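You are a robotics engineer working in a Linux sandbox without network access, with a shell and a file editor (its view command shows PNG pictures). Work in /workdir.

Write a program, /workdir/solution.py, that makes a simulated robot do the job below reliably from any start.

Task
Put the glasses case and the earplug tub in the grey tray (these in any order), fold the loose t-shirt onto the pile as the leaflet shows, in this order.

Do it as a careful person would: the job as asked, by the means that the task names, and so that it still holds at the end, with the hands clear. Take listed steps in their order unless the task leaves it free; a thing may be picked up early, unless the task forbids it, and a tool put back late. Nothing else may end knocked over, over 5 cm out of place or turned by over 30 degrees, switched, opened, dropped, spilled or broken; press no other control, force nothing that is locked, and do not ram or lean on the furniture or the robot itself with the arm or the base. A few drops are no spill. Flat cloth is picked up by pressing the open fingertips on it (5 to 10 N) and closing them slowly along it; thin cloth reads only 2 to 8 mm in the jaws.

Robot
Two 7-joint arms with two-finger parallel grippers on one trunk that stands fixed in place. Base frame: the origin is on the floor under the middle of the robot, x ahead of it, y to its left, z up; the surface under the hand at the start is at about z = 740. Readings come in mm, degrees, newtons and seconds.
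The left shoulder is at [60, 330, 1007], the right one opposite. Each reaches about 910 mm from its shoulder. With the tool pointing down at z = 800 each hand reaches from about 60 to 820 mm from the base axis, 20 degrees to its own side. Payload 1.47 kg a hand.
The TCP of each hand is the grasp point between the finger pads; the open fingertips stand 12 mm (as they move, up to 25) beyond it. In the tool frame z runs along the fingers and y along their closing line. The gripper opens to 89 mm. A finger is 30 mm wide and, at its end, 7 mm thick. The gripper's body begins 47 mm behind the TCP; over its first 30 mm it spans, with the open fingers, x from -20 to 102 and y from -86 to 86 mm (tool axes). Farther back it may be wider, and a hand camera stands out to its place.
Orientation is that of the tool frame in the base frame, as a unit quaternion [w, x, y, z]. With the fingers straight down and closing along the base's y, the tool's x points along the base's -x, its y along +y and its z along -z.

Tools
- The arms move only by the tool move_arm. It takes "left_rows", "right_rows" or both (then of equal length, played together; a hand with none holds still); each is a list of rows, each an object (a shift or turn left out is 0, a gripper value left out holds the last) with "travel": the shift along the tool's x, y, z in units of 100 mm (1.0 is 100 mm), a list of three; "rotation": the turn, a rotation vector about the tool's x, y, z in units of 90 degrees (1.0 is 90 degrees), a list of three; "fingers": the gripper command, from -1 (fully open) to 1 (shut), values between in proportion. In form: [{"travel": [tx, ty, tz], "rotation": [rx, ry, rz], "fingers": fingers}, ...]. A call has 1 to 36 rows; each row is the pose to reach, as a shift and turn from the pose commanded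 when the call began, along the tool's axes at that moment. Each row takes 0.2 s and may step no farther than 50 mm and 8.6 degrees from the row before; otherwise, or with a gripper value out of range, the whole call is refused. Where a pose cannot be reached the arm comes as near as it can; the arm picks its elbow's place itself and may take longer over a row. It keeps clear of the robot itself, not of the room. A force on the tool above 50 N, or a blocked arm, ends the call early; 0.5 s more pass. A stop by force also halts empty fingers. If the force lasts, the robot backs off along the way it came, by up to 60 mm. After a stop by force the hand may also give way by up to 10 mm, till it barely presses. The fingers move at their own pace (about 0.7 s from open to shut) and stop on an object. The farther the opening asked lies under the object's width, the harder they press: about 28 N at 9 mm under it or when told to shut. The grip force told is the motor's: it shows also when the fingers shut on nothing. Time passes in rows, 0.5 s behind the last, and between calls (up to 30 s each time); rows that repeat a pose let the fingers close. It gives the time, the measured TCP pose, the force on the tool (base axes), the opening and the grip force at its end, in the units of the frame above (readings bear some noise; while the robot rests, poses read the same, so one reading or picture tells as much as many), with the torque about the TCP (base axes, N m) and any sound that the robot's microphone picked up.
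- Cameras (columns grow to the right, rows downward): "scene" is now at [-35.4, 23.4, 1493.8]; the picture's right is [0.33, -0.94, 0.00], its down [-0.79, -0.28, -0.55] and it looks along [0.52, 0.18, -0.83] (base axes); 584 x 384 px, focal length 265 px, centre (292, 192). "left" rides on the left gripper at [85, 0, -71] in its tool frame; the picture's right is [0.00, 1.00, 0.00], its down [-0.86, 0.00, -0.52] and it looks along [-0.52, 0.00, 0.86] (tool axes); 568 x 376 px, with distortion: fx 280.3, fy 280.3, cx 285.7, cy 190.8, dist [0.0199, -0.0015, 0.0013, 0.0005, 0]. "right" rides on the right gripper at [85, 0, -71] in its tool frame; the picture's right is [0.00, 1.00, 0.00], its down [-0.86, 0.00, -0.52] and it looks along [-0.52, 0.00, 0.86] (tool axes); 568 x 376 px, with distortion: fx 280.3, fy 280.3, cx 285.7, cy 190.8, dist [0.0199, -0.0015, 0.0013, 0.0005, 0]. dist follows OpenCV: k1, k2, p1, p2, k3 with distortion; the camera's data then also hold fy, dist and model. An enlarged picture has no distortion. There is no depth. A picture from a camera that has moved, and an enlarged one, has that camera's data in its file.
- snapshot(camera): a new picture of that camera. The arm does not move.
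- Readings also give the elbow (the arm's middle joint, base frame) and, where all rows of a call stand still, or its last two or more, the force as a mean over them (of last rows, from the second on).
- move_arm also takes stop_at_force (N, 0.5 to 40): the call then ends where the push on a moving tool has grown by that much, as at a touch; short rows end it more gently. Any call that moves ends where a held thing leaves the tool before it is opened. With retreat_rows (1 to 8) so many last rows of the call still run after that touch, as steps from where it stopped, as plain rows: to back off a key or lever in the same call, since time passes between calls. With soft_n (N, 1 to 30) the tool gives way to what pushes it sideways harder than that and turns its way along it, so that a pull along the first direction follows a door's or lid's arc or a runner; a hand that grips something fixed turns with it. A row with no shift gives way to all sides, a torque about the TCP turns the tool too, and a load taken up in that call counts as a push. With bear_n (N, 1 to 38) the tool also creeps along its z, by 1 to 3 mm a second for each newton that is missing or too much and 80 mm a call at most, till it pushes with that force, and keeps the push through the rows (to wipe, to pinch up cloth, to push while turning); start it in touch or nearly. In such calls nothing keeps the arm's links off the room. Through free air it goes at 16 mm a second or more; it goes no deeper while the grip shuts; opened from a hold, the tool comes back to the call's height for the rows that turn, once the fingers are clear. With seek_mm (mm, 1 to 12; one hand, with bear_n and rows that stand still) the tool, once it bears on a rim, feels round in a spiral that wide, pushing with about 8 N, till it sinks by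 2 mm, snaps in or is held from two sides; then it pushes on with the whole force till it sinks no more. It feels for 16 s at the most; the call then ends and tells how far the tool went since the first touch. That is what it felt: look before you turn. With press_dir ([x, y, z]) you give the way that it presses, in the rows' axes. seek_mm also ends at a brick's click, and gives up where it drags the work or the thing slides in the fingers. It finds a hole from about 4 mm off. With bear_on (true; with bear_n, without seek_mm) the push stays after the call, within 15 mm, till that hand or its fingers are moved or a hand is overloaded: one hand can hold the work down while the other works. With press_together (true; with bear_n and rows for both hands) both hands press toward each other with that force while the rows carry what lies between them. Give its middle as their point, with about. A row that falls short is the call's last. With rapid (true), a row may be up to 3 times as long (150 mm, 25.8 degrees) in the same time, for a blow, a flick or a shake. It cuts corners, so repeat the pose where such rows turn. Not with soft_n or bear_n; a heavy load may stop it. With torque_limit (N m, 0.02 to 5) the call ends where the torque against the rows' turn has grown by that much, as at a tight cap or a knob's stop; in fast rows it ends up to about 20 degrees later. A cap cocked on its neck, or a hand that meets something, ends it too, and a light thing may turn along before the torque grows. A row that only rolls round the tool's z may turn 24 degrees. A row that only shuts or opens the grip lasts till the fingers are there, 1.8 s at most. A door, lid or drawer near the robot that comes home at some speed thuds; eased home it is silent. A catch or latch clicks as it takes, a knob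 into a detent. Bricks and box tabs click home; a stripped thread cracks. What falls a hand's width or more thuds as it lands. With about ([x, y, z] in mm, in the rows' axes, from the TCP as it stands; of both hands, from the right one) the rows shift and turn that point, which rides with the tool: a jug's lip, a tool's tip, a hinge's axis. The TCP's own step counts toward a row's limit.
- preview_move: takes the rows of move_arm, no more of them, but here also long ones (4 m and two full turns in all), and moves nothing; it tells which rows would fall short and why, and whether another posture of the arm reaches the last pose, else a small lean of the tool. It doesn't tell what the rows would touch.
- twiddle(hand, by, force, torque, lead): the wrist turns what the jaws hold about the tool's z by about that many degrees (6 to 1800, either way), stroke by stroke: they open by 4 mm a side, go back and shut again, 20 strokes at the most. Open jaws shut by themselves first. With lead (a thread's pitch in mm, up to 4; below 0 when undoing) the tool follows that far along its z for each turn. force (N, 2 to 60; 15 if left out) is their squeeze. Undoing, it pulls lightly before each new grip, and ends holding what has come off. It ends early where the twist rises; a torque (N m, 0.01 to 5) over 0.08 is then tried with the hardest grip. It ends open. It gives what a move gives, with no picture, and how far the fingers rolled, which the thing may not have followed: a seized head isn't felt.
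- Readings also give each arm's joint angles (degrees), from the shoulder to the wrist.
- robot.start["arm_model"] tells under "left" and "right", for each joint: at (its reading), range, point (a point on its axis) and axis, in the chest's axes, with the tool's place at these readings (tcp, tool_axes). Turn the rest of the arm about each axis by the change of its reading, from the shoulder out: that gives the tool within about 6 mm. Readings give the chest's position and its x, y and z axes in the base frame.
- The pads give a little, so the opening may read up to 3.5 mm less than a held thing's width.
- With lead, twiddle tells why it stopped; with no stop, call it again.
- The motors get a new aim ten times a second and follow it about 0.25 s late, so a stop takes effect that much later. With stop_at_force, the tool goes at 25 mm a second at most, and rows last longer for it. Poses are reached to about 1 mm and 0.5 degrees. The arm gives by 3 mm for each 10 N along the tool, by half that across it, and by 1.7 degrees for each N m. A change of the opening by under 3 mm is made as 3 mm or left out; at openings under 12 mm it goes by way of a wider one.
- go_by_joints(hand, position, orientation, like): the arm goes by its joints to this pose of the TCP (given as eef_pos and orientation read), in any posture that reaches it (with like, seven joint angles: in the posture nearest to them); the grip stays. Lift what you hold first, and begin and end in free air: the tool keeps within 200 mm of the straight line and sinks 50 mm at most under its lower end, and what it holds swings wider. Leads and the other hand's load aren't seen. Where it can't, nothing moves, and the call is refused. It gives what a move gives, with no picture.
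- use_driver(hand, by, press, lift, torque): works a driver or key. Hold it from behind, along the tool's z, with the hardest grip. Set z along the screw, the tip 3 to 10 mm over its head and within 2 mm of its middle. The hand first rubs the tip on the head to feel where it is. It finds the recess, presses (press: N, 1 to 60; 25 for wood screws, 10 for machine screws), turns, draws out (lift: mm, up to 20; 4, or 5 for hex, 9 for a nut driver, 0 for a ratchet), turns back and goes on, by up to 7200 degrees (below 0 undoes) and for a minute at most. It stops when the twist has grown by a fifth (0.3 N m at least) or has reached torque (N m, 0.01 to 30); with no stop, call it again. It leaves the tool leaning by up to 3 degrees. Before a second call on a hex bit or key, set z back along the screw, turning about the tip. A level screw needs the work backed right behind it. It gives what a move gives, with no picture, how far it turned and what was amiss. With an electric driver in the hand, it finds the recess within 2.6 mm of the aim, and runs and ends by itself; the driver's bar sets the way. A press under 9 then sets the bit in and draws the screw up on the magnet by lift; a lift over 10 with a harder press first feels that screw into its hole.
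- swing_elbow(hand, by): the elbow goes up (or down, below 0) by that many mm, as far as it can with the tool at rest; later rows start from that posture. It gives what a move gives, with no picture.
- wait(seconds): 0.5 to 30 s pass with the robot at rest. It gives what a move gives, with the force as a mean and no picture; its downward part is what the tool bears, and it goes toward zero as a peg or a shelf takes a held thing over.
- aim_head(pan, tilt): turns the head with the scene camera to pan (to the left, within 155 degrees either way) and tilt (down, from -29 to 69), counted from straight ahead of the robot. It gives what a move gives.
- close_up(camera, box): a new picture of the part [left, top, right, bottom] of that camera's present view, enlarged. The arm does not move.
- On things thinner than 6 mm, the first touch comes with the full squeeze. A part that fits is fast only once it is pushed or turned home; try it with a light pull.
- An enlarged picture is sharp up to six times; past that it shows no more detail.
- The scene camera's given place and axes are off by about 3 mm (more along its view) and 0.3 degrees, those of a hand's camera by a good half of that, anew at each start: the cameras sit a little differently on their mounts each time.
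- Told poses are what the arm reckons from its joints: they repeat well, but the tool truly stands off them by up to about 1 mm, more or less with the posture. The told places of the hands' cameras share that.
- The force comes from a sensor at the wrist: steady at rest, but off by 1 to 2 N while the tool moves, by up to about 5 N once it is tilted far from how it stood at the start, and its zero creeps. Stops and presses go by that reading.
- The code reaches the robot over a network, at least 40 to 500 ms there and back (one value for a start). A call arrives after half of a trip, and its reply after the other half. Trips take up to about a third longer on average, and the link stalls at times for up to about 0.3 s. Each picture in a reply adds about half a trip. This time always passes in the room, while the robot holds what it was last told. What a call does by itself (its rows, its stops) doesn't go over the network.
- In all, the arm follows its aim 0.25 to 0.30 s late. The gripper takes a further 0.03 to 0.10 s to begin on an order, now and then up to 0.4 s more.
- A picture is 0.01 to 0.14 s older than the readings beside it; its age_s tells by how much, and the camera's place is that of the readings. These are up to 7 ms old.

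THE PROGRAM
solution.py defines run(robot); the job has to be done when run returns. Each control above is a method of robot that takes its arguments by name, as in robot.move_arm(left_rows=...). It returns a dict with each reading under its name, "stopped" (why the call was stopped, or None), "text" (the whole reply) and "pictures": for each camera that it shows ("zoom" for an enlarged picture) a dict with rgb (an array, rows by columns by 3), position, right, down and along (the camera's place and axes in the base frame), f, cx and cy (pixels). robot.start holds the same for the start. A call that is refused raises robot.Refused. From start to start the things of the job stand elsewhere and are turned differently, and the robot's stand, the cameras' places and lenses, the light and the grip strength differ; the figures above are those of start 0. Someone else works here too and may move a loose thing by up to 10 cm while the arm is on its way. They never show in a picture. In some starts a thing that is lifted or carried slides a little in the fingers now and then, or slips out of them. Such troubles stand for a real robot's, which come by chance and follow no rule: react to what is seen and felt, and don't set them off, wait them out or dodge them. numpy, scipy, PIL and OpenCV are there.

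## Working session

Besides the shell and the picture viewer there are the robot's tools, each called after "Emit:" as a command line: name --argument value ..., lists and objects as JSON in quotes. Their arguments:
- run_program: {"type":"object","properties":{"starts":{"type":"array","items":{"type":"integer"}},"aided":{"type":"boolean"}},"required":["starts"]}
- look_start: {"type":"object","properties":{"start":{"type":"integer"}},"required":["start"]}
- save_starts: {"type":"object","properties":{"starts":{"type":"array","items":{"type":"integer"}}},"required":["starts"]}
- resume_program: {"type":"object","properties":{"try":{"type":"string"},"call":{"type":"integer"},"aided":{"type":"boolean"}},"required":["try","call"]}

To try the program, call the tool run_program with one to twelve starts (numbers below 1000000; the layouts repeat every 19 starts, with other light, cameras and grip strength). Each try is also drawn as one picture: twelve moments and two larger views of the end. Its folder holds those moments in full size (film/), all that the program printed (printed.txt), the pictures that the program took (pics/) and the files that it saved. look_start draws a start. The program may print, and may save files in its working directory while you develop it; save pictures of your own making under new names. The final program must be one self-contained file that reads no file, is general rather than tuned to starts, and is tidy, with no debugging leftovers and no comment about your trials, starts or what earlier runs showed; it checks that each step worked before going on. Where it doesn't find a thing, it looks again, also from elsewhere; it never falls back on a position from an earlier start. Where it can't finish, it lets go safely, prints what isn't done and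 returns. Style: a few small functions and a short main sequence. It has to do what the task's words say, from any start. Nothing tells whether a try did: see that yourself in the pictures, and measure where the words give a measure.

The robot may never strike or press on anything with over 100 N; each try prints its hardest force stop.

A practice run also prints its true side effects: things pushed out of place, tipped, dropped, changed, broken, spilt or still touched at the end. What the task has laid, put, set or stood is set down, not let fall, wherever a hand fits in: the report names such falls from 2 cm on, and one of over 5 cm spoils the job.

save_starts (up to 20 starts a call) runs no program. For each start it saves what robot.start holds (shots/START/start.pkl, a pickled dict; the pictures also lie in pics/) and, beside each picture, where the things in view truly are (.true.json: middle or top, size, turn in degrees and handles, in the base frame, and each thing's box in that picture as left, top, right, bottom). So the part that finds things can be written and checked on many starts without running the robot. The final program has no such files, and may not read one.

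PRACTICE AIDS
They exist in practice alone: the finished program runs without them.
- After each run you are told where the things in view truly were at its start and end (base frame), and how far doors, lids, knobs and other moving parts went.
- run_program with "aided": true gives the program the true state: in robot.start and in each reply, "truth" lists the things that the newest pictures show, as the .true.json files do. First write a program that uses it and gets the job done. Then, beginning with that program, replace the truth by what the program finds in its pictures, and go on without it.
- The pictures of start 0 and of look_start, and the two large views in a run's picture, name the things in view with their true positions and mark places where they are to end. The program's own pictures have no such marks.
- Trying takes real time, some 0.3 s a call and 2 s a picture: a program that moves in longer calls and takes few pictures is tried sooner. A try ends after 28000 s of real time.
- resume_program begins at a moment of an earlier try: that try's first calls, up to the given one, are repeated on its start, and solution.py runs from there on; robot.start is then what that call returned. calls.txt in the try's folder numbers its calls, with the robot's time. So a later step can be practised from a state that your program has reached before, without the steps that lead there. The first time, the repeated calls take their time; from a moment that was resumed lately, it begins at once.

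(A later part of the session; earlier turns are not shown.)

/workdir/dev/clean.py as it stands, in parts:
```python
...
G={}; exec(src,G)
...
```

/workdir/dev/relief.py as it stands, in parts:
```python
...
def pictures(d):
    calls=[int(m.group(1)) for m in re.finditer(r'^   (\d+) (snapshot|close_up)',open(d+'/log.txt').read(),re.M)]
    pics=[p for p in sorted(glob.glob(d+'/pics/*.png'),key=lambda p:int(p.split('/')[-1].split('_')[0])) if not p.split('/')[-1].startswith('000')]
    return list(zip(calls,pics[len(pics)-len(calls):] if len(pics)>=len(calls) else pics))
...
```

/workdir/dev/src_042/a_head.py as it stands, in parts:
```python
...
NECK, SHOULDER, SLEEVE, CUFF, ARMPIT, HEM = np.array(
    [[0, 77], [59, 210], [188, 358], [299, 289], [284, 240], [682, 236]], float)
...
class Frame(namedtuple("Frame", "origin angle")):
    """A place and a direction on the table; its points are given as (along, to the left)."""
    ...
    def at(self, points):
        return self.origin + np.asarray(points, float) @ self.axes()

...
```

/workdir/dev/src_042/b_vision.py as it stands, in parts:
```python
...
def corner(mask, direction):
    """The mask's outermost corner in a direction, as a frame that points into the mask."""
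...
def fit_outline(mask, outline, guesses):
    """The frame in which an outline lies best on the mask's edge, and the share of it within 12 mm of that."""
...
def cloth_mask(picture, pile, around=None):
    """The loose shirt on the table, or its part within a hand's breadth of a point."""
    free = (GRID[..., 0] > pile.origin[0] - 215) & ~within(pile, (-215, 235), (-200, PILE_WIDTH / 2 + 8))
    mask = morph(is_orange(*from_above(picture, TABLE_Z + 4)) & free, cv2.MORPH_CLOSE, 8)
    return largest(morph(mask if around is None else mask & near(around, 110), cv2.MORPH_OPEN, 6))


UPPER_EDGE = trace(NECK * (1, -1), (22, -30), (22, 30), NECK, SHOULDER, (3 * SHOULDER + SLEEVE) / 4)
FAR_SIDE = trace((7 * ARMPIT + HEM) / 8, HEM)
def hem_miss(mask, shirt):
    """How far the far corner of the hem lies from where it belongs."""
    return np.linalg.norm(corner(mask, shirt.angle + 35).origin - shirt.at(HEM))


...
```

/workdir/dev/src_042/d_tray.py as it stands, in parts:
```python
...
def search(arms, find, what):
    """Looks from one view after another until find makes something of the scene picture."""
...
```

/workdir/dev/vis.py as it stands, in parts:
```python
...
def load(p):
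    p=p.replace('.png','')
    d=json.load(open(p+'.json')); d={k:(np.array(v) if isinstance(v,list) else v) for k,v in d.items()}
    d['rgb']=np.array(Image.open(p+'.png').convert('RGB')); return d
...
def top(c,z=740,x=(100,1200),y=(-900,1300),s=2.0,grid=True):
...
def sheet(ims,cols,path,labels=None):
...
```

View /tmp/a.png

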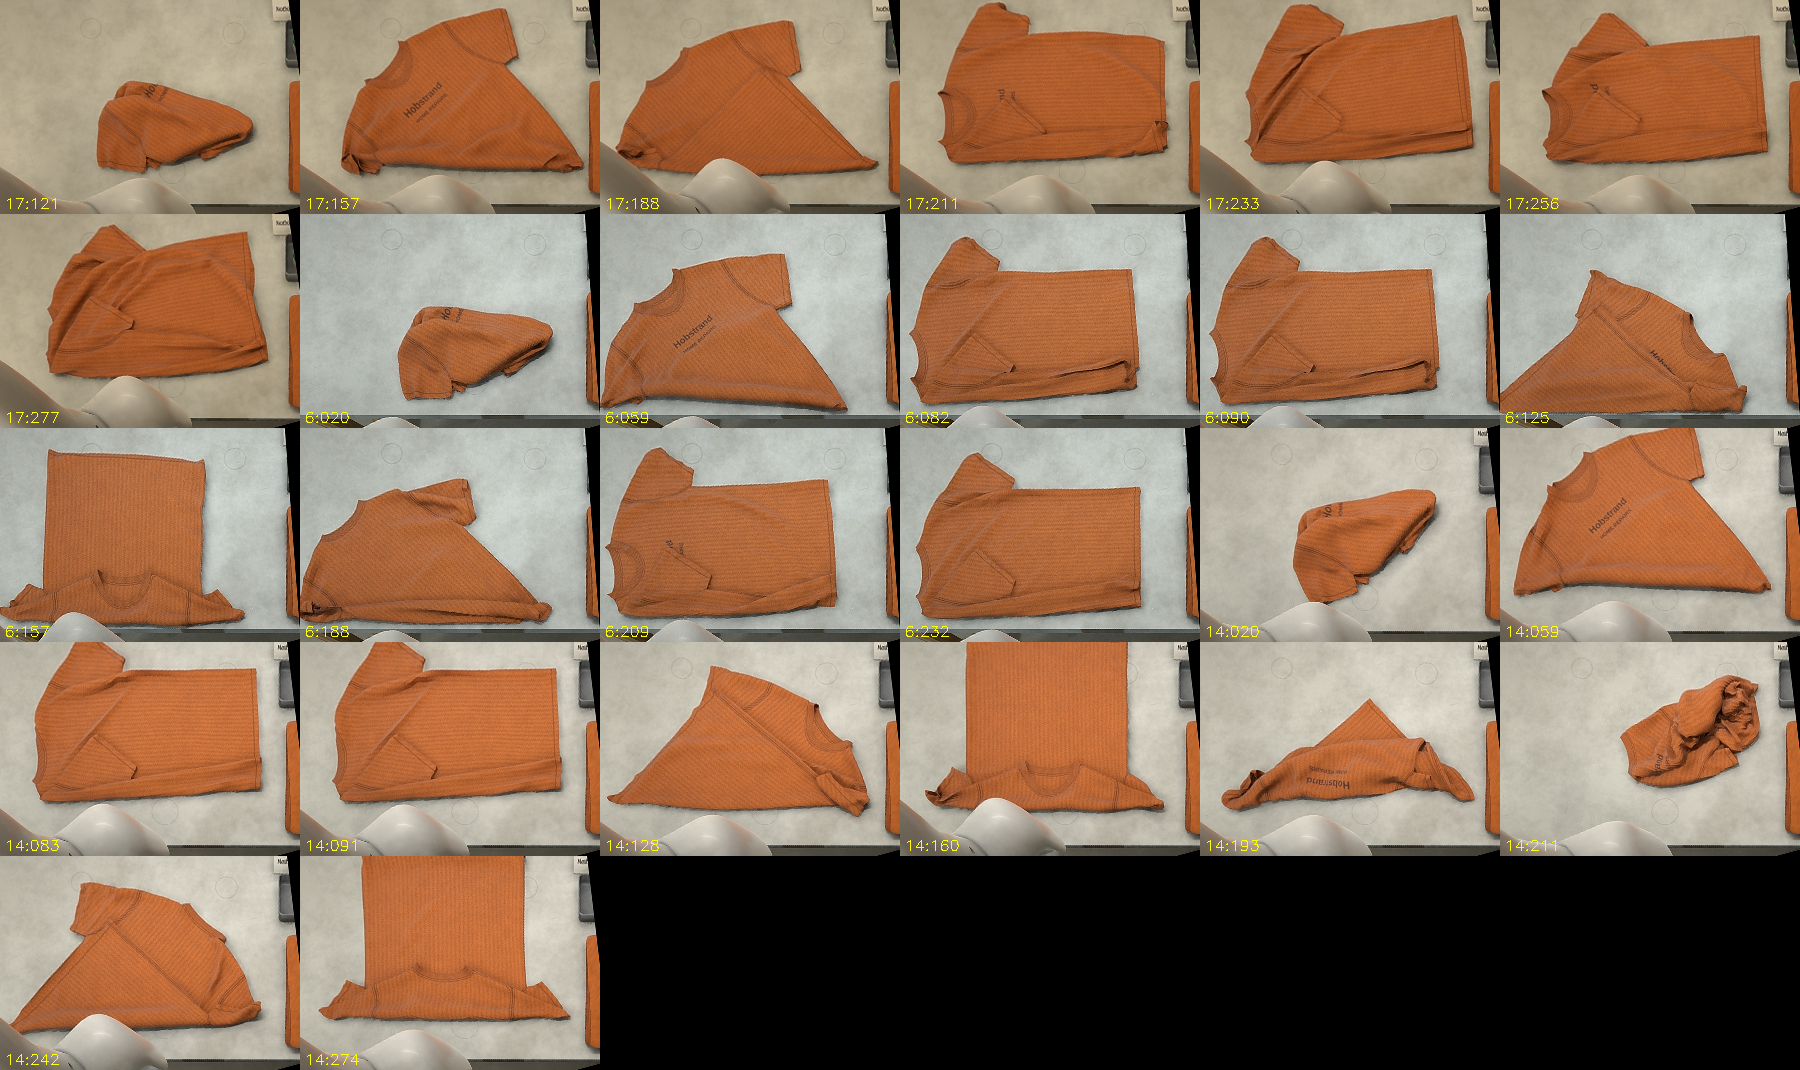

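```bash
cd /workdir; cat dev/clean.py; cat dev/t_flat.py | head -40; cat > /tmp/t17.py <<'E'
import sys,pickle,glob; sys.path.insert(0,'/workdir/dev')
from cshow import *
from vis import load
d='/workdir/runs/042_start17'
pile=Frame(np.array([400.,-101]),-0.3)
for n in ('157','188','211','233','256','277'):
    p=load(glob.glob(d+f'/pics/{n}_zoom.png')[0]); mask=cloth_mask(p,pile)
    for angle in range(-150,-80,15):
        g=Frame(corner(mask, angle + 35).origin - Frame(0, angle).at(HEM), angle)
        s,m=fit_outline(mask, np.vstack([UPPER_EDGE, FAR_SIDE]), [g])
        cm=np.linalg.norm(fit_outline(mask, UPPER_EDGE, [s])[0].origin - s.origin)
        print(n,angle,np.round(s.origin),round(s.angle),round(m,2),round(cm),round(hem_miss(mask,s)))
E
python3 /tmp/t17.py
```

```text
"""helpers for clean runs (no log)"""
import sys,glob,json,pickle,os; sys.path.insert(0,'/workdir/dev')
import numpy as np, cv2
from vis import load, top, sheet, project as vproject
src=''.join(open(f).read() for f in sorted(glob.glob('/workdir/dev/src/[a-y]_*.py')))
G={}; exec(src,G)
def pics(d):
    out=[]
    for p in glob.glob(d+'/pics/*.png'):
        n=os.path.basename(p); k,cam=n[:-4].split('_')[:2]
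        out.append((int(k),cam,p))
    return sorted(out)
def meta(p): return json.load(open(p[:-4]+'.json'))
def pile_of(d):
    c=f'/tmp/pile_{os.path.basename(d)}.pkl'
    if os.path.exists(c): o,a=pickle.load(open(c,'rb')); return G['Frame'](o,a)
    P=pics(d)
    # the right picture just before the first bench zoom
    for i,(k,cam,p) in enumerate(P):
        if cam=='zoom' and i>5:
            z=load(p)
            if vproject(z,np.array([500,600,740.]))[0]>0: break
    r=[p for k,cam,p in P[:i] if cam=='right'][-1]
    pile=G['find_pile'](load(r)); pickle.dump((pile.origin,pile.angle),open(c,'wb')); return pile
def scan_groups(d):
    P=pics(d); out=[]; run=[]
    for k,cam,p in P:
        if cam=='right' and meta(p)['position'][2]>1200 and k>50:
            run.append((k,p))
            if len(run)==4: out.append(run); run=[]
        else: run=[]
    return out
def bench_zooms(d):
    out=[]
    for k,cam,p in pics(d):
        if cam=='zoom' and k>5:
            if vproject(load(p),np.array([500,600,740.]))[0]>0: out.append((k,p))
    return out
def dirs(run): return sorted(glob.glob(f'/workdir/runs/{run}_start*'),key=lambda d:int(d.split('start')[-1]))
def one(d):
    pile=pile_of(d); out=[]
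    for g in scan_groups(d):
        h,rgb=G['relief']([load(p) for k,p in g],pile)
        out.append((d.split('start')[-1],g[0][0],h.astype(np.float32),rgb.astype(np.float32)))
    return out
if __name__=='__main__':
    from multiprocessing import Pool
    r=sys.argv[1]
    with Pool(3) as p: R=sum(p.map(one,dirs(r)),[])
    pickle.dump(R,open(f'/tmp/cscans_{r}.pkl','wb')); print(len(R))
import sys; sys.path.insert(0,'/workdir/dev')
from clean import *
globals().update({k:v for k,v in G.items() if k not in('load','sheet','top','__name__','pics')})
import warnings; warnings.simplefilter('ignore')
ims=[];L=[]
for d in dirs('041'):
    pile=pile_of(d); Z=bench_zooms(d); P=pics(d); bench=bench_of(pile)
    for i,(k,p) in enumerate(Z):
        if i<4: continue
        prev=Z[i-1][0]; between=[cam for kk,cam,pp in P if prev<kk<k]
        if between!=['left','right','scene']: continue
        c=load(p); mask=cloth_mask(c,pile)
        if bounding_box(mask)[2]<320: continue
        tp = trace(NECK * (1, -1), (22, -30), (22, 30), NECK, SHOULDER, (3 * SHOULDER + SLEEVE) / 4)
        guesses = [Frame(corner(mask, angle + 35).origin - Frame(0, angle).at(HEM), angle) for angle in range(-150, -80, 15)]
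        shirt, match = fit_outline(mask, np.vstack([tp, trace((7 * ARMPIT + HEM) / 8, HEM)]), guesses)
        cm = np.linalg.norm(fit_outline(mask, tp, [shirt])[0].origin - shirt.origin)
        cr=corner(mask, shirt.angle + 35).origin
        hm = np.linalg.norm(cr - shirt.at(HEM))
        print(d[-4:],k,'match %.2f collar %.0f hem %.0f ang %.0f'%(match,cm,hm,shirt.angle),shirt.local(cr).round())
        o=bench.origin; X=(o[0]-60,o[0]+560); Y=(o[1]-30,o[1]+830); s=3.4
        im=top(c,z=744,x=X,y=Y,s=s,grid=False)
        for q in shirt.at(np.vstack([tp, trace((7 * ARMPIT + HEM) / 8, HEM)])): cv2.circle(im,(int((Y[1]-q[1])/s),int((X[1]-q[0])/s)),1,(0,0,255),-1)
        cv2.circle(im,(int((Y[1]-cr[1])/s),int((X[1]-cr[0])/s)),3,(0,255,0),-1)
        ims.append(im); L.append(f'{d[-4:]}:{k} {match:.2f}')
sheet(ims,7,'/tmp/a.png',L)
157 -150 [658. 626.] -141 0.84 49 49
157 -135 [632. 648.] -136 0.78 16 46
157 -120 [636. 645.] -137 0.8 20 46
157 -105 [344. 802.] -116 0.27 25 65
157 -90 [301. 728.] -62 0.3 88 74
188 -150 [606. 707.] -136 0.97 2 35
188 -135 [606. 707.] -136 0.97 2 35
188 -120 [606. 707.] -136 0.97 2 35
188 -105 [210. 619.] -104 0.22 99 171
188 -90 [307. 806.] -67 0.41 115 78
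211 -150 [456. 782.] -89 0.94 12 26
211 -135 [456. 782.] -89 0.94 12 26
211 -120 [456. 782.] -89 0.94 12 26
211 -105 [456. 782.] -89 0.94 12 26
211 -90 [456. 782.] -89 0.94 12 26
233 -150 [407. 752.] -80 0.86 38 12
233 -135 [407. 752.] -80 0.86 38 12
233 -120 [407. 752.] -80 0.86 38 12
233 -105 [407. 752.] -80 0.86 38 12
233 -90 [407. 752.] -80 0.86 38 12
256 -150 [400. 761.] -85 0.86 37 22
256 -135 [400. 761.] -85 0.86 37 22
256 -120 [400. 761.] -85 0.86 37 22
256 -105 [409. 762.] -86 0.91 28 26
256 -90 [400. 761.] -85 0.86 37 22
277 -150 [615. 738.] -122 0.44 33 102
277 -135 [615. 738.] -122 0.44 33 102
277 -120 [386. 744.] -78 0.8 69 37
277 -105 [386. 744.] -78 0.8 69 37
277 -90 [386. 744.] -78 0.8 69 37
```

```bash
cd /workdir; grep -H "  packet" runs/042*/log.txt | cut -c1-200; cat dev/packets2.py | head -30; for s in 0 2 3 4 5 10 11 13; do echo == $s; awk '/> lay_on_pile/{f=1} f&&/move_arm/{print}' runs/042_start$s/log.txt | head -14 | sed -E 's/J\[[^]]*\]//g' | cut -c1-170 | sed -n '4,9p'; done
```

```text
runs/042_start0/log.txt:  packet 188 Frame(origin=array([432., 302.]), angle=np.float64(-90.37488524681542)) 217.04805078149687
runs/042_start10/log.txt:  packet 183 Frame(origin=array([459., 286.]), angle=np.float64(-89.23913799600307)) 221.60534501157096
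runs/042_start11/log.txt:  packet 183 Frame(origin=array([442., 284.]), angle=np.float64(-91.019617016739)) 208.54600658931568
runs/042_start13/log.txt:  packet 182 Frame(origin=array([445., 300.]), angle=np.float64(-88.39779798294938)) 201.52326138417027
runs/042_start2/log.txt:  packet 182 Frame(origin=array([502., 292.]), angle=np.float64(-89.81048874122138)) 211.97487295287885
runs/042_start3/log.txt:  packet 183 Frame(origin=array([463., 276.]), angle=np.float64(-92.37791978607643)) 197.3224247613339
runs/042_start4/log.txt:  packet 182 Frame(origin=array([436., 296.]), angle=np.float64(-90.62890755680662)) 220.97246414436245
runs/042_start5/log.txt:  packet 183 Frame(origin=array([447., 302.]), angle=np.float64(-91.3118877825041)) 216.0
import sys,re,glob,pickle; sys.path.insert(0,'/workdir/dev')
import numpy as np, cv2
from vis import load, sheet, top
from relief import pictures, relief as rel
from clean import G
Frame=G['Frame']
ims=[];L=[]
for d in sorted(sum([glob.glob(f'/workdir/runs/{r}_start*') for r in sys.argv[1].split(',')],[]),key=lambda d:(d.split('_')[0],int(d.split('start')[-1]))):
    log=open(d+'/log.txt').read(); P=pictures(d); S=pickle.load(open(d+'/steps.pkl','rb'))
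    reach=re.search(r"'reach': (\d+)",log).group(1)
    for k,v in S.items():
        if not k.startswith('lay_on_pile'): continue
        at=int(k.split('@')[1]); pile,collar=(Frame(np.array(o),a) for o,a in v['frames'][:2])
        pk=[load(p) for c,p in P if c>at][:4]
        cx,cy=collar.origin; X=(cx-180,cx+180); Y=(cy-420,cy+40); s=1.25
        h,rgb=rel(pk,X,Y,740,s)
        rgb=np.ascontiguousarray(rgb)
        def px(p): return (int((Y[1]-p[1])/s),int((X[1]-p[0])/s))
        for vv in (0,50,100,360): cv2.line(rgb,px(collar.at((vv,-170))),px(collar.at((vv,170))),(0,0,255),1)
        ims.append(rgb); L.append(d.split('/')[-1]+' r'+reach)
sheet(ims,4,'/tmp/a.png',L)
== 0
   194 move_arm n8 t=395.8 rt=1984 |l [543. 233. 762.] F[0. 0. 4.] w89.0  |r [322. 237. 763.] F[-0.  2.  5.] w89.0    
   195 move_arm n10 t=398.7 rt=2049 |l [545. 191. 774.] F[ 1.  1. 11.] w11.2  |r [324. 195. 772.] F[1. 3. 9.] w9.3    
   196 move_arm n9 t=402.0 rt=2118 |l [537. 120. 948.] F[-0. -0.  0.] w9.9  |r [323. 119. 948.] F[ 0.  0. -0.] w9.0    
   197 move_arm n7 t=404.4 rt=2161 |l [ 541.   20. 1135.] F[-1. -0. -0.] w9.9  |r [ 318.   22. 1136.] F[ 1.  0. -1.] w9.0    
   198 move_arm n16 t=408.5 rt=2248 |l [ 225.    0. 1119.] F[ 0. -1. -0.] w9.6  |r [ 225. -222. 1120.] F[-0.  1. -1.] w8.3    
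   199 move_arm n27 t=414.7 rt=2385 |l [540.  -2. 826.] F[-3. -2.  4.] w10.2  |r [ 539. -223.  827.] F[-1.  2.  2.] w8.3    
== 2
   188 move_arm n8 t=439.9 rt=2113 |l [610. 219. 762.] F[1. 1. 4.] w89.1  |r [398. 219. 763.] F[-0.  1.  4.] w88.8    
   189 move_arm n10 t=443.4 rt=2200 |l [610. 177. 774.] F[-2.  2. 10.] w11.1  |r [400. 178. 772.] F[ 1.  2. 12.] w10.8    
   190 move_arm n9 t=446.4 rt=2288 |l [607. 101. 947.] F[-0. -0. -1.] w10.5  |r [396.  99. 946.] F[ 0.  0. -1.] w9.9    
   191 move_arm n1 t=447.5 rt=2311 |l [609. 103. 954.] F[-0. -1. -1.] w10.5  |r [396. 102. 953.] F[ 1. -0. -0.] w9.9    
   192 move_arm n7 t=449.9 rt=2355 |l [ 608.   14. 1132.] F[-1. -0. -1.] w10.5  |r [ 395.   11. 1135.] F[ 2.  0. -1.] w9.9    
   193 move_arm n16 t=454.1 rt=2447 |l [ 326. -101. 1119.] F[ 1. -2. -1.] w9.6  |r [ 324. -317. 1116.] F[ 0.  1. -1.] w9.6    
== 3
   189 move_arm n8 t=361.4 rt=1848 |l [558. 198. 761.] F[-0.  0.  4.] w87.2  |r [360. 206. 762.] F[0. 1. 5.] w88.7    
   190 move_arm n10 t=364.2 rt=1903 |l [558. 156. 772.] F[-2.  3.  9.] w10.9  |r [360. 165. 768.] F[2. 3. 8.] w7.1    
   191 move_arm n9 t=366.6 rt=1958 |l [552.  81. 949.] F[-1. -0. -1.] w9.2  |r [356.  88. 948.] F[ 0.  0. -0.] w6.8    
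   192 move_arm n7 t=368.7 rt=1997 |l [ 552.   -6. 1134.] F[-1. -0. -1.] w9.2  |r [ 350.    1. 1134.] F[ 1.  0. -0.] w6.8    
   193 move_arm n16 t=373.3 rt=2079 |l [ 229. -156. 1117.] F[ 0. -1. -1.] w9.2  |r [ 229. -360. 1118.] F[0. 1. 0.] w6.8    
   194 move_arm n27 t=379.6 rt=2227 |l [ 541. -159.  827.] F[-2. -1.  2.] w9.2  |r [ 540. -361.  825.] F[-0.  1.  1.] w6.8    
== 4
   188 move_arm n8 t=357.9 rt=1947 |l [547. 213. 761.] F[0. 1. 4.] w88.7  |r [323. 214. 760.] F[0. 1. 3.] w88.7    
   189 move_arm n10 t=360.8 rt=2015 |l [547. 170. 772.] F[-2.  2. 10.] w9.5  |r [323. 173. 769.] F[2. 2. 7.] w6.5    
   190 move_arm n9 t=363.2 rt=2064 |l [544.  97. 947.] F[-0. -0. -1.] w8.8  |r [324.  98. 948.] F[ 0. -0. -1.] w6.1    
   191 move_arm n7 t=365.2 rt=2102 |l [ 546.   15. 1132.] F[-1. -0. -1.] w8.8  |r [ 319.   18. 1133.] F[ 1. -1.  0.] w6.1    
   192 move_arm n16 t=369.0 rt=2169 |l [ 179.  -94. 1116.] F[ 0. -0. -1.] w8.2  |r [ 183. -322. 1115.] F[-0.  1. -1.] w5.4    
   193 move_arm n27 t=375.2 rt=2319 |l [488. -98. 825.] F[-2. -0.  3.] w8.5  |r [ 487. -325.  825.] F[-0.  0.  1.] w5.4    
== 5
   189 move_arm n8 t=404.7 rt=1995 |l [554. 225. 761.] F[-0.  1.  5.] w88.8  |r [340. 231. 761.] F[0. 1. 4.] w88.4    
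   190 move_arm n10 t=407.9 rt=2076 |l [554. 183. 775.] F[-3.  3. 10.] w11.2  |r [340. 190. 771.] F[1. 2. 9.] w8.4    
   191 move_arm n9 t=410.8 rt=2148 |l [548. 108. 949.] F[-1. -1. -1.] w10.0  |r [335. 112. 947.] F[ 0. -0. -1.] w7.6    
   192 move_arm n7 t=413.8 rt=2214 |l [ 551.   19. 1134.] F[-2.  0. -1.] w10.0  |r [ 330.   25. 1134.] F[ 1. -0. -1.] w7.6    
   193 move_arm n16 t=418.0 rt=2282 |l [ 223.  -98. 1117.] F[-0. -1. -1.] w9.6  |r [ 225. -320. 1117.] F[-0.  1. -1.] w6.8    
   194 move_arm n27 t=424.3 rt=2400 |l [537. -96. 828.] F[-4. -1.  5.] w10.4  |r [ 536. -318.  825.] F[-1.  1.  1.] w7.2    
== 10
   189 move_arm n8 t=383.5 rt=1900 |l [572. 214. 762.] F[-0.  1.  4.] w89.2  |r [350. 210. 762.] F[-0.  1.  4.] w89.2    
   190 move_arm n10 t=386.5 rt=1969 |l [574. 171. 772.] F[-1.  2.  9.] w9.2  |r [353. 170. 775.] F[ 2.  3. 11.] w11.2    
   191 move_arm n9 t=389.1 rt=2028 |l [570.  97. 948.] F[-0. -1. -1.] w7.7  |r [351.  92. 946.] F[ 0. -0. -1.] w10.4    
   192 move_arm n1 t=390.0 rt=2043 |l [572.  97. 954.] F[-1. -1. -1.] w7.7  |r [351.  95. 954.] F[ 0. -0. -0.] w10.4    
   193 move_arm n7 t=392.1 rt=2082 |l [ 574.   10. 1134.] F[-1. -0. -1.] w7.7  |r [ 348.    4. 1134.] F[ 1. -0. -1.] w10.4    
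   194 move_arm n16 t=396.2 rt=2163 |l [ 278. -147. 1120.] F[-0. -1. -1.] w7.1  |r [ 275. -374. 1116.] F[-0.  1. -1.] w9.5    
== 11
   189 move_arm n8 t=401.0 rt=1945 |l [546. 215. 760.] F[0. 1. 4.] w88.9  |r [336. 221. 761.] F[0. 1. 5.] w88.5    
   190 move_arm n10 t=404.4 rt=2016 |l [548. 174. 776.] F[-2.  3. 12.] w10.9  |r [337. 179. 771.] F[1. 3. 8.] w7.0    
   191 move_arm n9 t=407.1 rt=2075 |l [542.  98. 947.] F[-1.  0.  0.] w9.8  |r [334. 102. 949.] F[0. 0. 0.] w6.6    
   192 move_arm n7 t=409.4 rt=2118 |l [ 542.    3. 1135.] F[-1.  0. -1.] w9.8  |r [ 329.    5. 1136.] F[ 1.  0. -0.] w6.6    
   193 move_arm n16 t=413.4 rt=2204 |l [ 178. -150. 1120.] F[-0. -0. -0.] w9.4  |r [ 179. -365. 1118.] F[ 0.  1. -0.] w6.6    
   194 move_arm n27 t=419.6 rt=2321 |l [ 491. -156.  825.] F[-3. -0.  4.] w9.8  |r [ 490. -366.  826.] F[-0.  1.  1.] w6.6    
== 13
   188 move_arm n8 t=412.0 rt=2167 |l [549. 222. 761.] F[0. 0. 3.] w86.8  |r [346. 217. 761.] F[-0.  2.  4.] w86.0    
   189 move_arm n10 t=415.1 rt=2250 |l [551. 180. 771.] F[-1.  2.  8.] w7.6  |r [349. 176. 772.] F[1. 3. 9.] w10.4    
   190 move_arm n9 t=417.7 rt=2326 |l [550. 104. 949.] F[-0. -0. -0.] w7.6  |r [348.  97. 946.] F[ 0.  1. -1.] w9.4    
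   191 move_arm n1 t=418.7 rt=2344 |l [551. 106. 955.] F[-1. -0. -0.] w7.6  |r [350. 101. 954.] F[ 0.  1. -1.] w9.4    
   192 move_arm n7 t=421.2 rt=2395 |l [ 555.   24. 1133.] F[-1. -0. -0.] w7.6  |r [ 350.   17. 1133.] F[ 0.  1. -1.] w9.4    
   193 move_arm n16 t=425.2 rt=2462 |l [ 277.   -3. 1115.] F[-0. -2. -0.] w7.2  |r [ 276. -211. 1115.] F[-0.  2. -2.] w9.4    
```

```bash
cd /workdir; cat > dev/packets3.py <<'E'
import sys,re,glob,pickle; sys.path.insert(0,'/workdir/dev')
import numpy as np, cv2
from vis import load, sheet, top
from relief import pictures
from clean import G
Frame=G['Frame']
ims=[];L=[]
for d in sorted(glob.glob(f'/workdir/runs/{sys.argv[1]}_start*'),key=lambda d:int(d.split('start')[-1])):
    log=open(d+'/log.txt').read(); P=pictures(d)
    m=re.search(r"packet (\d+) Frame\(origin=array\(\[(.*?)\]\), angle=np.float64\((.*?)\)\) (\S+)",log)
    if not m: continue
    pg=float(re.search(r"'PACKET_GRIP': (\d+)",log).group(1)); hg=re.search(r"'HEM_GRIP': (\d+)",log).group(1)
    at=int(m.group(1)); collar=Frame(np.array([float(x) for x in m.group(2).split(',')]),float(m.group(3))); span=float(m.group(4))
    pk=[load(p) for c,p in P if c>at][0]
    cx,cy=collar.origin; X=(cx-180,cx+180); Y=(cy-420,cy+40); s=1.0
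    rgb=np.ascontiguousarray(top(pk,z=762,x=X,y=Y,s=s,grid=False))
    def px(p): return (int((Y[1]-p[1])/s),int((X[1]-p[0])/s))
    for vv in (0,360): cv2.line(rgb,px(collar.at((vv,-170))),px(collar.at((vv,170))),(0,0,255),1)
    for sd in (1,-1):
        for vv in (pg,pg-88): cv2.line(rgb,px(collar.at((vv,sd*span/2-15))),px(collar.at((vv,sd*span/2+15))),(0,255,0),2)
    ims.append(rgb); L.append(d.split('_')[-1]+f' {hg}/{pg:.0f}')
sheet(ims,4,'/tmp/a.png',L)
E
python3 dev/packets3.py 042
```

```text
(no output)
```

View /tmp/a.png

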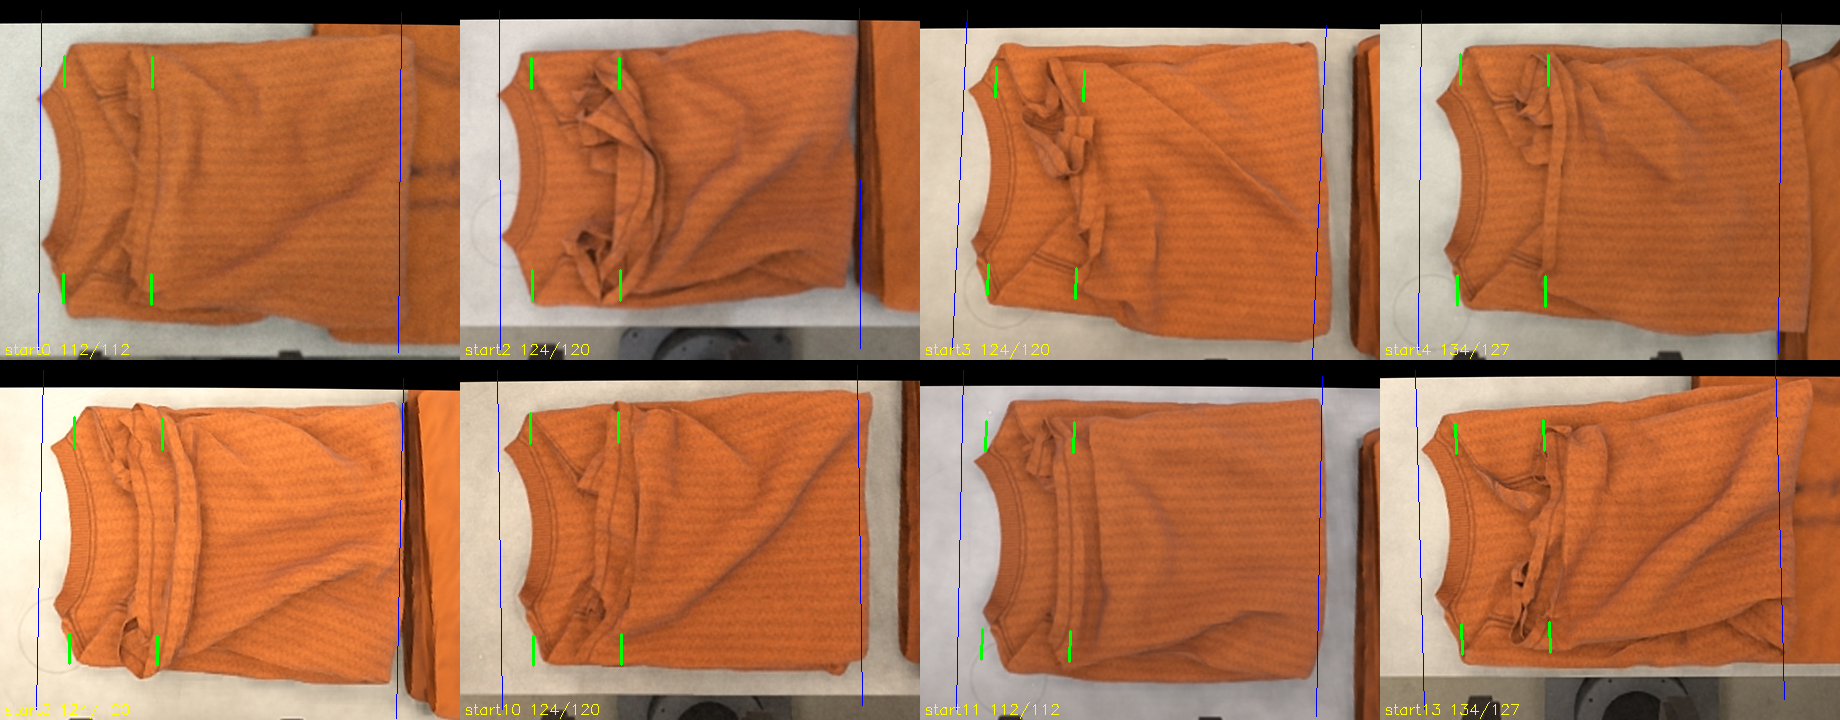

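```bash
cd /workdir; cat > dev/packets4.py <<'E'
import sys,re,glob,pickle; sys.path.insert(0,'/workdir/dev')
import numpy as np, cv2
from vis import load, sheet, top
from relief import pictures
from clean import G
Frame=G['Frame']
ims=[];L=[]
for d in sorted(glob.glob(f'/workdir/runs/{sys.argv[1]}_start*'),key=lambda d:int(d.split('start')[-1])):
    log=open(d+'/log.txt').read(); P=pictures(d)
    m=re.search(r"packet (\d+) Frame\(origin=array\(\[(.*?)\]\), angle=np.float64\((.*?)\)\) (\S+)",log)
    if not m: continue
    at=int(m.group(1)); collar=Frame(np.array([float(x) for x in m.group(2).split(',')]),float(m.group(3))); span=float(m.group(4))
    cx,cy=collar.origin; X=(cx-180,cx+180); Y=(cy-170,cy+50); s=1.0
    row=[]
    for p in ([p for c,p in P if c<at and 'left' in p][-1],[p for c,p in P if c>at][0]):
        pk=load(p); print(d[-7:],p[-14:],pk['position'])
        rgb=np.ascontiguousarray(top(pk,z=744,x=X,y=Y,s=s,grid=False))
        def px(p): return (int((Y[1]-p[1])/s),int((X[1]-p[0])/s))
        cv2.line(rgb,px(collar.at((0,-170))),px(collar.at((0,170))),(0,0,255),1); row.append(rgb)
    ims.append(np.hstack(row)); L.append(d.split('_')[-1])
sheet(ims,4,'/tmp/a.png',L)
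E
python3 dev/packets4.py 042;  awk '/> fold_hem/{f=1} /> lay_on_pile/{f=0} f{print}' runs/042_start11/log.txt | sed -E 's/J\[[^]]*\]//g' | cut -c1-190
```

```text
_start0 s/214_left.png [ 633.3  -61.8 1141.5]
_start0 s/222_left.png [ 425.1  152.  1216.6]
_start2 s/208_left.png [ 692.8  -44.6 1154. ]
_start2 s/216_left.png [ 496.1  142.9 1215.5]
_start3 s/208_left.png [ 624.  -40. 1142.]
_start3 s/216_left.png [ 451.   126.7 1215.2]
_start4 s/207_left.png [ 634.1  -48.3 1141.2]
_start4 s/215_left.png [ 428.3  146.  1216.1]
_start5 s/209_left.png [ 638.8  -47.4 1139.6]
_start5 s/217_left.png [ 435.8  153.  1216. ]
start10 s/209_left.png [ 668.3  -53.7 1148.2]
start10 s/217_left.png [ 456.   137.  1216.7]
start11 s/210_left.png [ 630.9  -46.6 1139.8]
start11 s/218_left.png [ 432.4  135.  1216.2]
start13 s/208_left.png [ 660.1  -52.8 1149.1]
start13 s/216_left.png [ 443.9  149.1 1216.9]
> fold_hem @160 F([ 401. -260.],-0.7)
> measure_strip @160 F([ 401. -260.],-0.7)
   161 move_arm n1 t=341.1 rt=1615 |l [465. 625. 913.] F[-0.  0.  0.] w39.8  |r [520.  84. 914.] F[-0. -0.  0.] w40.6    
   162 move_arm n12 t=344.3 rt=1619 |l [ 451.  400. 1054.] F[-1.  0.  0.] w39.8  |r [ 450. -251. 1053.] F[0. 0. 0.] w40.6    
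   163 go_by_joints n0 t=345.4 rt=1620 |r [ 450. -250. 1054.] F[ 0. -0.  0.] w40.6    
   164 go_by_joints n0 t=347.0 rt=1622 |l [ 450.  400. 1054.] F[-0. -0.  1.] w39.8    
   165 move_arm n8 t=349.5 rt=1625 |l [ 278.  700. 1080.] F[0. 0. 1.] w39.8  |r [ 290. -450. 1126.] F[ 0. -0.  0.] w40.6    
   166 aim_head 
   167 snapshot scene
      truth {'top_z': 774.0, 'own_corners': [[564.0, 68.0, 748.0], [444.0, 82.0, 743.0], [508.0, 539.0, 745.0], [537.0, 622.0, 757.0]], 'neck': [468.0, 711.0, 742.0]}
   168 close_up scene
      truth {'top_z': 774.0, 'own_corners': [[564.0, 68.0, 748.0], [444.0, 82.0, 743.0], [508.0, 539.0, 745.0], [537.0, 622.0, 757.0]], 'neck': [468.0, 711.0, 742.0]}
   169 move_arm n8 t=354.7 rt=1632 |l [ 449.  400. 1054.] F[-0. -0.  0.] w39.8  |r [ 451. -250. 1055.] F[0. 0. 0.] w40.6    
  = measure_strip (F([479. 405.],-88.5))
   170 move_arm n9 t=358.3 rt=1635 |l [594.  68. 892.] F[-0.  0.  0.] w39.8  |r [384.  62. 896.] F[0. 0. 0.] w40.6    
   171 snapshot left
   172 snapshot right
   173 move_arm n4 t=361.4 rt=1648 |l [578.  71. 779.] F[-0.  0.  0.] w47.6  |r [378.  64. 780.] F[ 0. -0.  0.] w48.4    
   174 move_arm n8 t=363.9 rt=1669 |l [578.  71. 767.] F[-2. -2.  8.] w48.4  |r [379.  68. 768.] F[-0. -2.  6.] w48.8    
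   175 move_arm n10 t=366.6 rt=1704 |l [579.  95. 770.] F[-0. -2.  8.] w4.7  |r [378.  92. 768.] F[ 0. -2.  7.] w6.2    
   176 move_arm n23 t=372.1 rt=1775 |l [ 547.  -47. 1069.] F[0. 0. 0.] w4.3  |r [ 337.  -50. 1071.] F[ 0.  0. -0.] w3.1    
   177 snapshot left
   178 move_arm n13 t=376.8 rt=1840 |l [544. 170. 790.] F[-0. -0.  1.] w4.3  |r [336. 172. 788.] F[ 0. -0.  1.] w3.1    
   179 move_arm n3 t=378.3 rt=1859 |l [544. 190. 789.] F[-0. -0.  1.] w39.8  |r [337. 192. 788.] F[0. 0. 0.] w39.8    
   180 move_arm n9 t=381.6 rt=1884 |l [546. 250. 839.] F[-0.  0.  0.] w39.8  |r [337. 253. 840.] F[0. 0. 0.] w39.4    
   181 move_arm n2 t=382.8 rt=1886 |l [546. 252. 914.] F[-0. -0.  0.] w39.8  |r [337. 253. 912.] F[ 0.  0. -0.] w39.4    
  = fold_hem (F([442. 284.],-91.0),208.55)
   182 move_arm n1 t=383.8 rt=1887 |l [545. 250. 914.] F[-0.  0.  0.] w39.8  |r [337. 254. 915.] F[0. 0. 0.] w39.8    
   183 move_arm n12 t=387.9 rt=1892 |l [ 449.  400. 1053.] F[-0.  0.  0.] w39.8  |r [ 452. -249. 1051.] F[ 0. -0.  0.] w39.4    
  packet 183 Frame(origin=array([442., 284.]), angle=np.float64(-91.019617016739)) 208.54600658931568
   184 move_arm n7 t=390.0 rt=1894 |l [ 372.  135. 1123.] F[-0.  0.  0.] w39.8    
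   185 snapshot left
```

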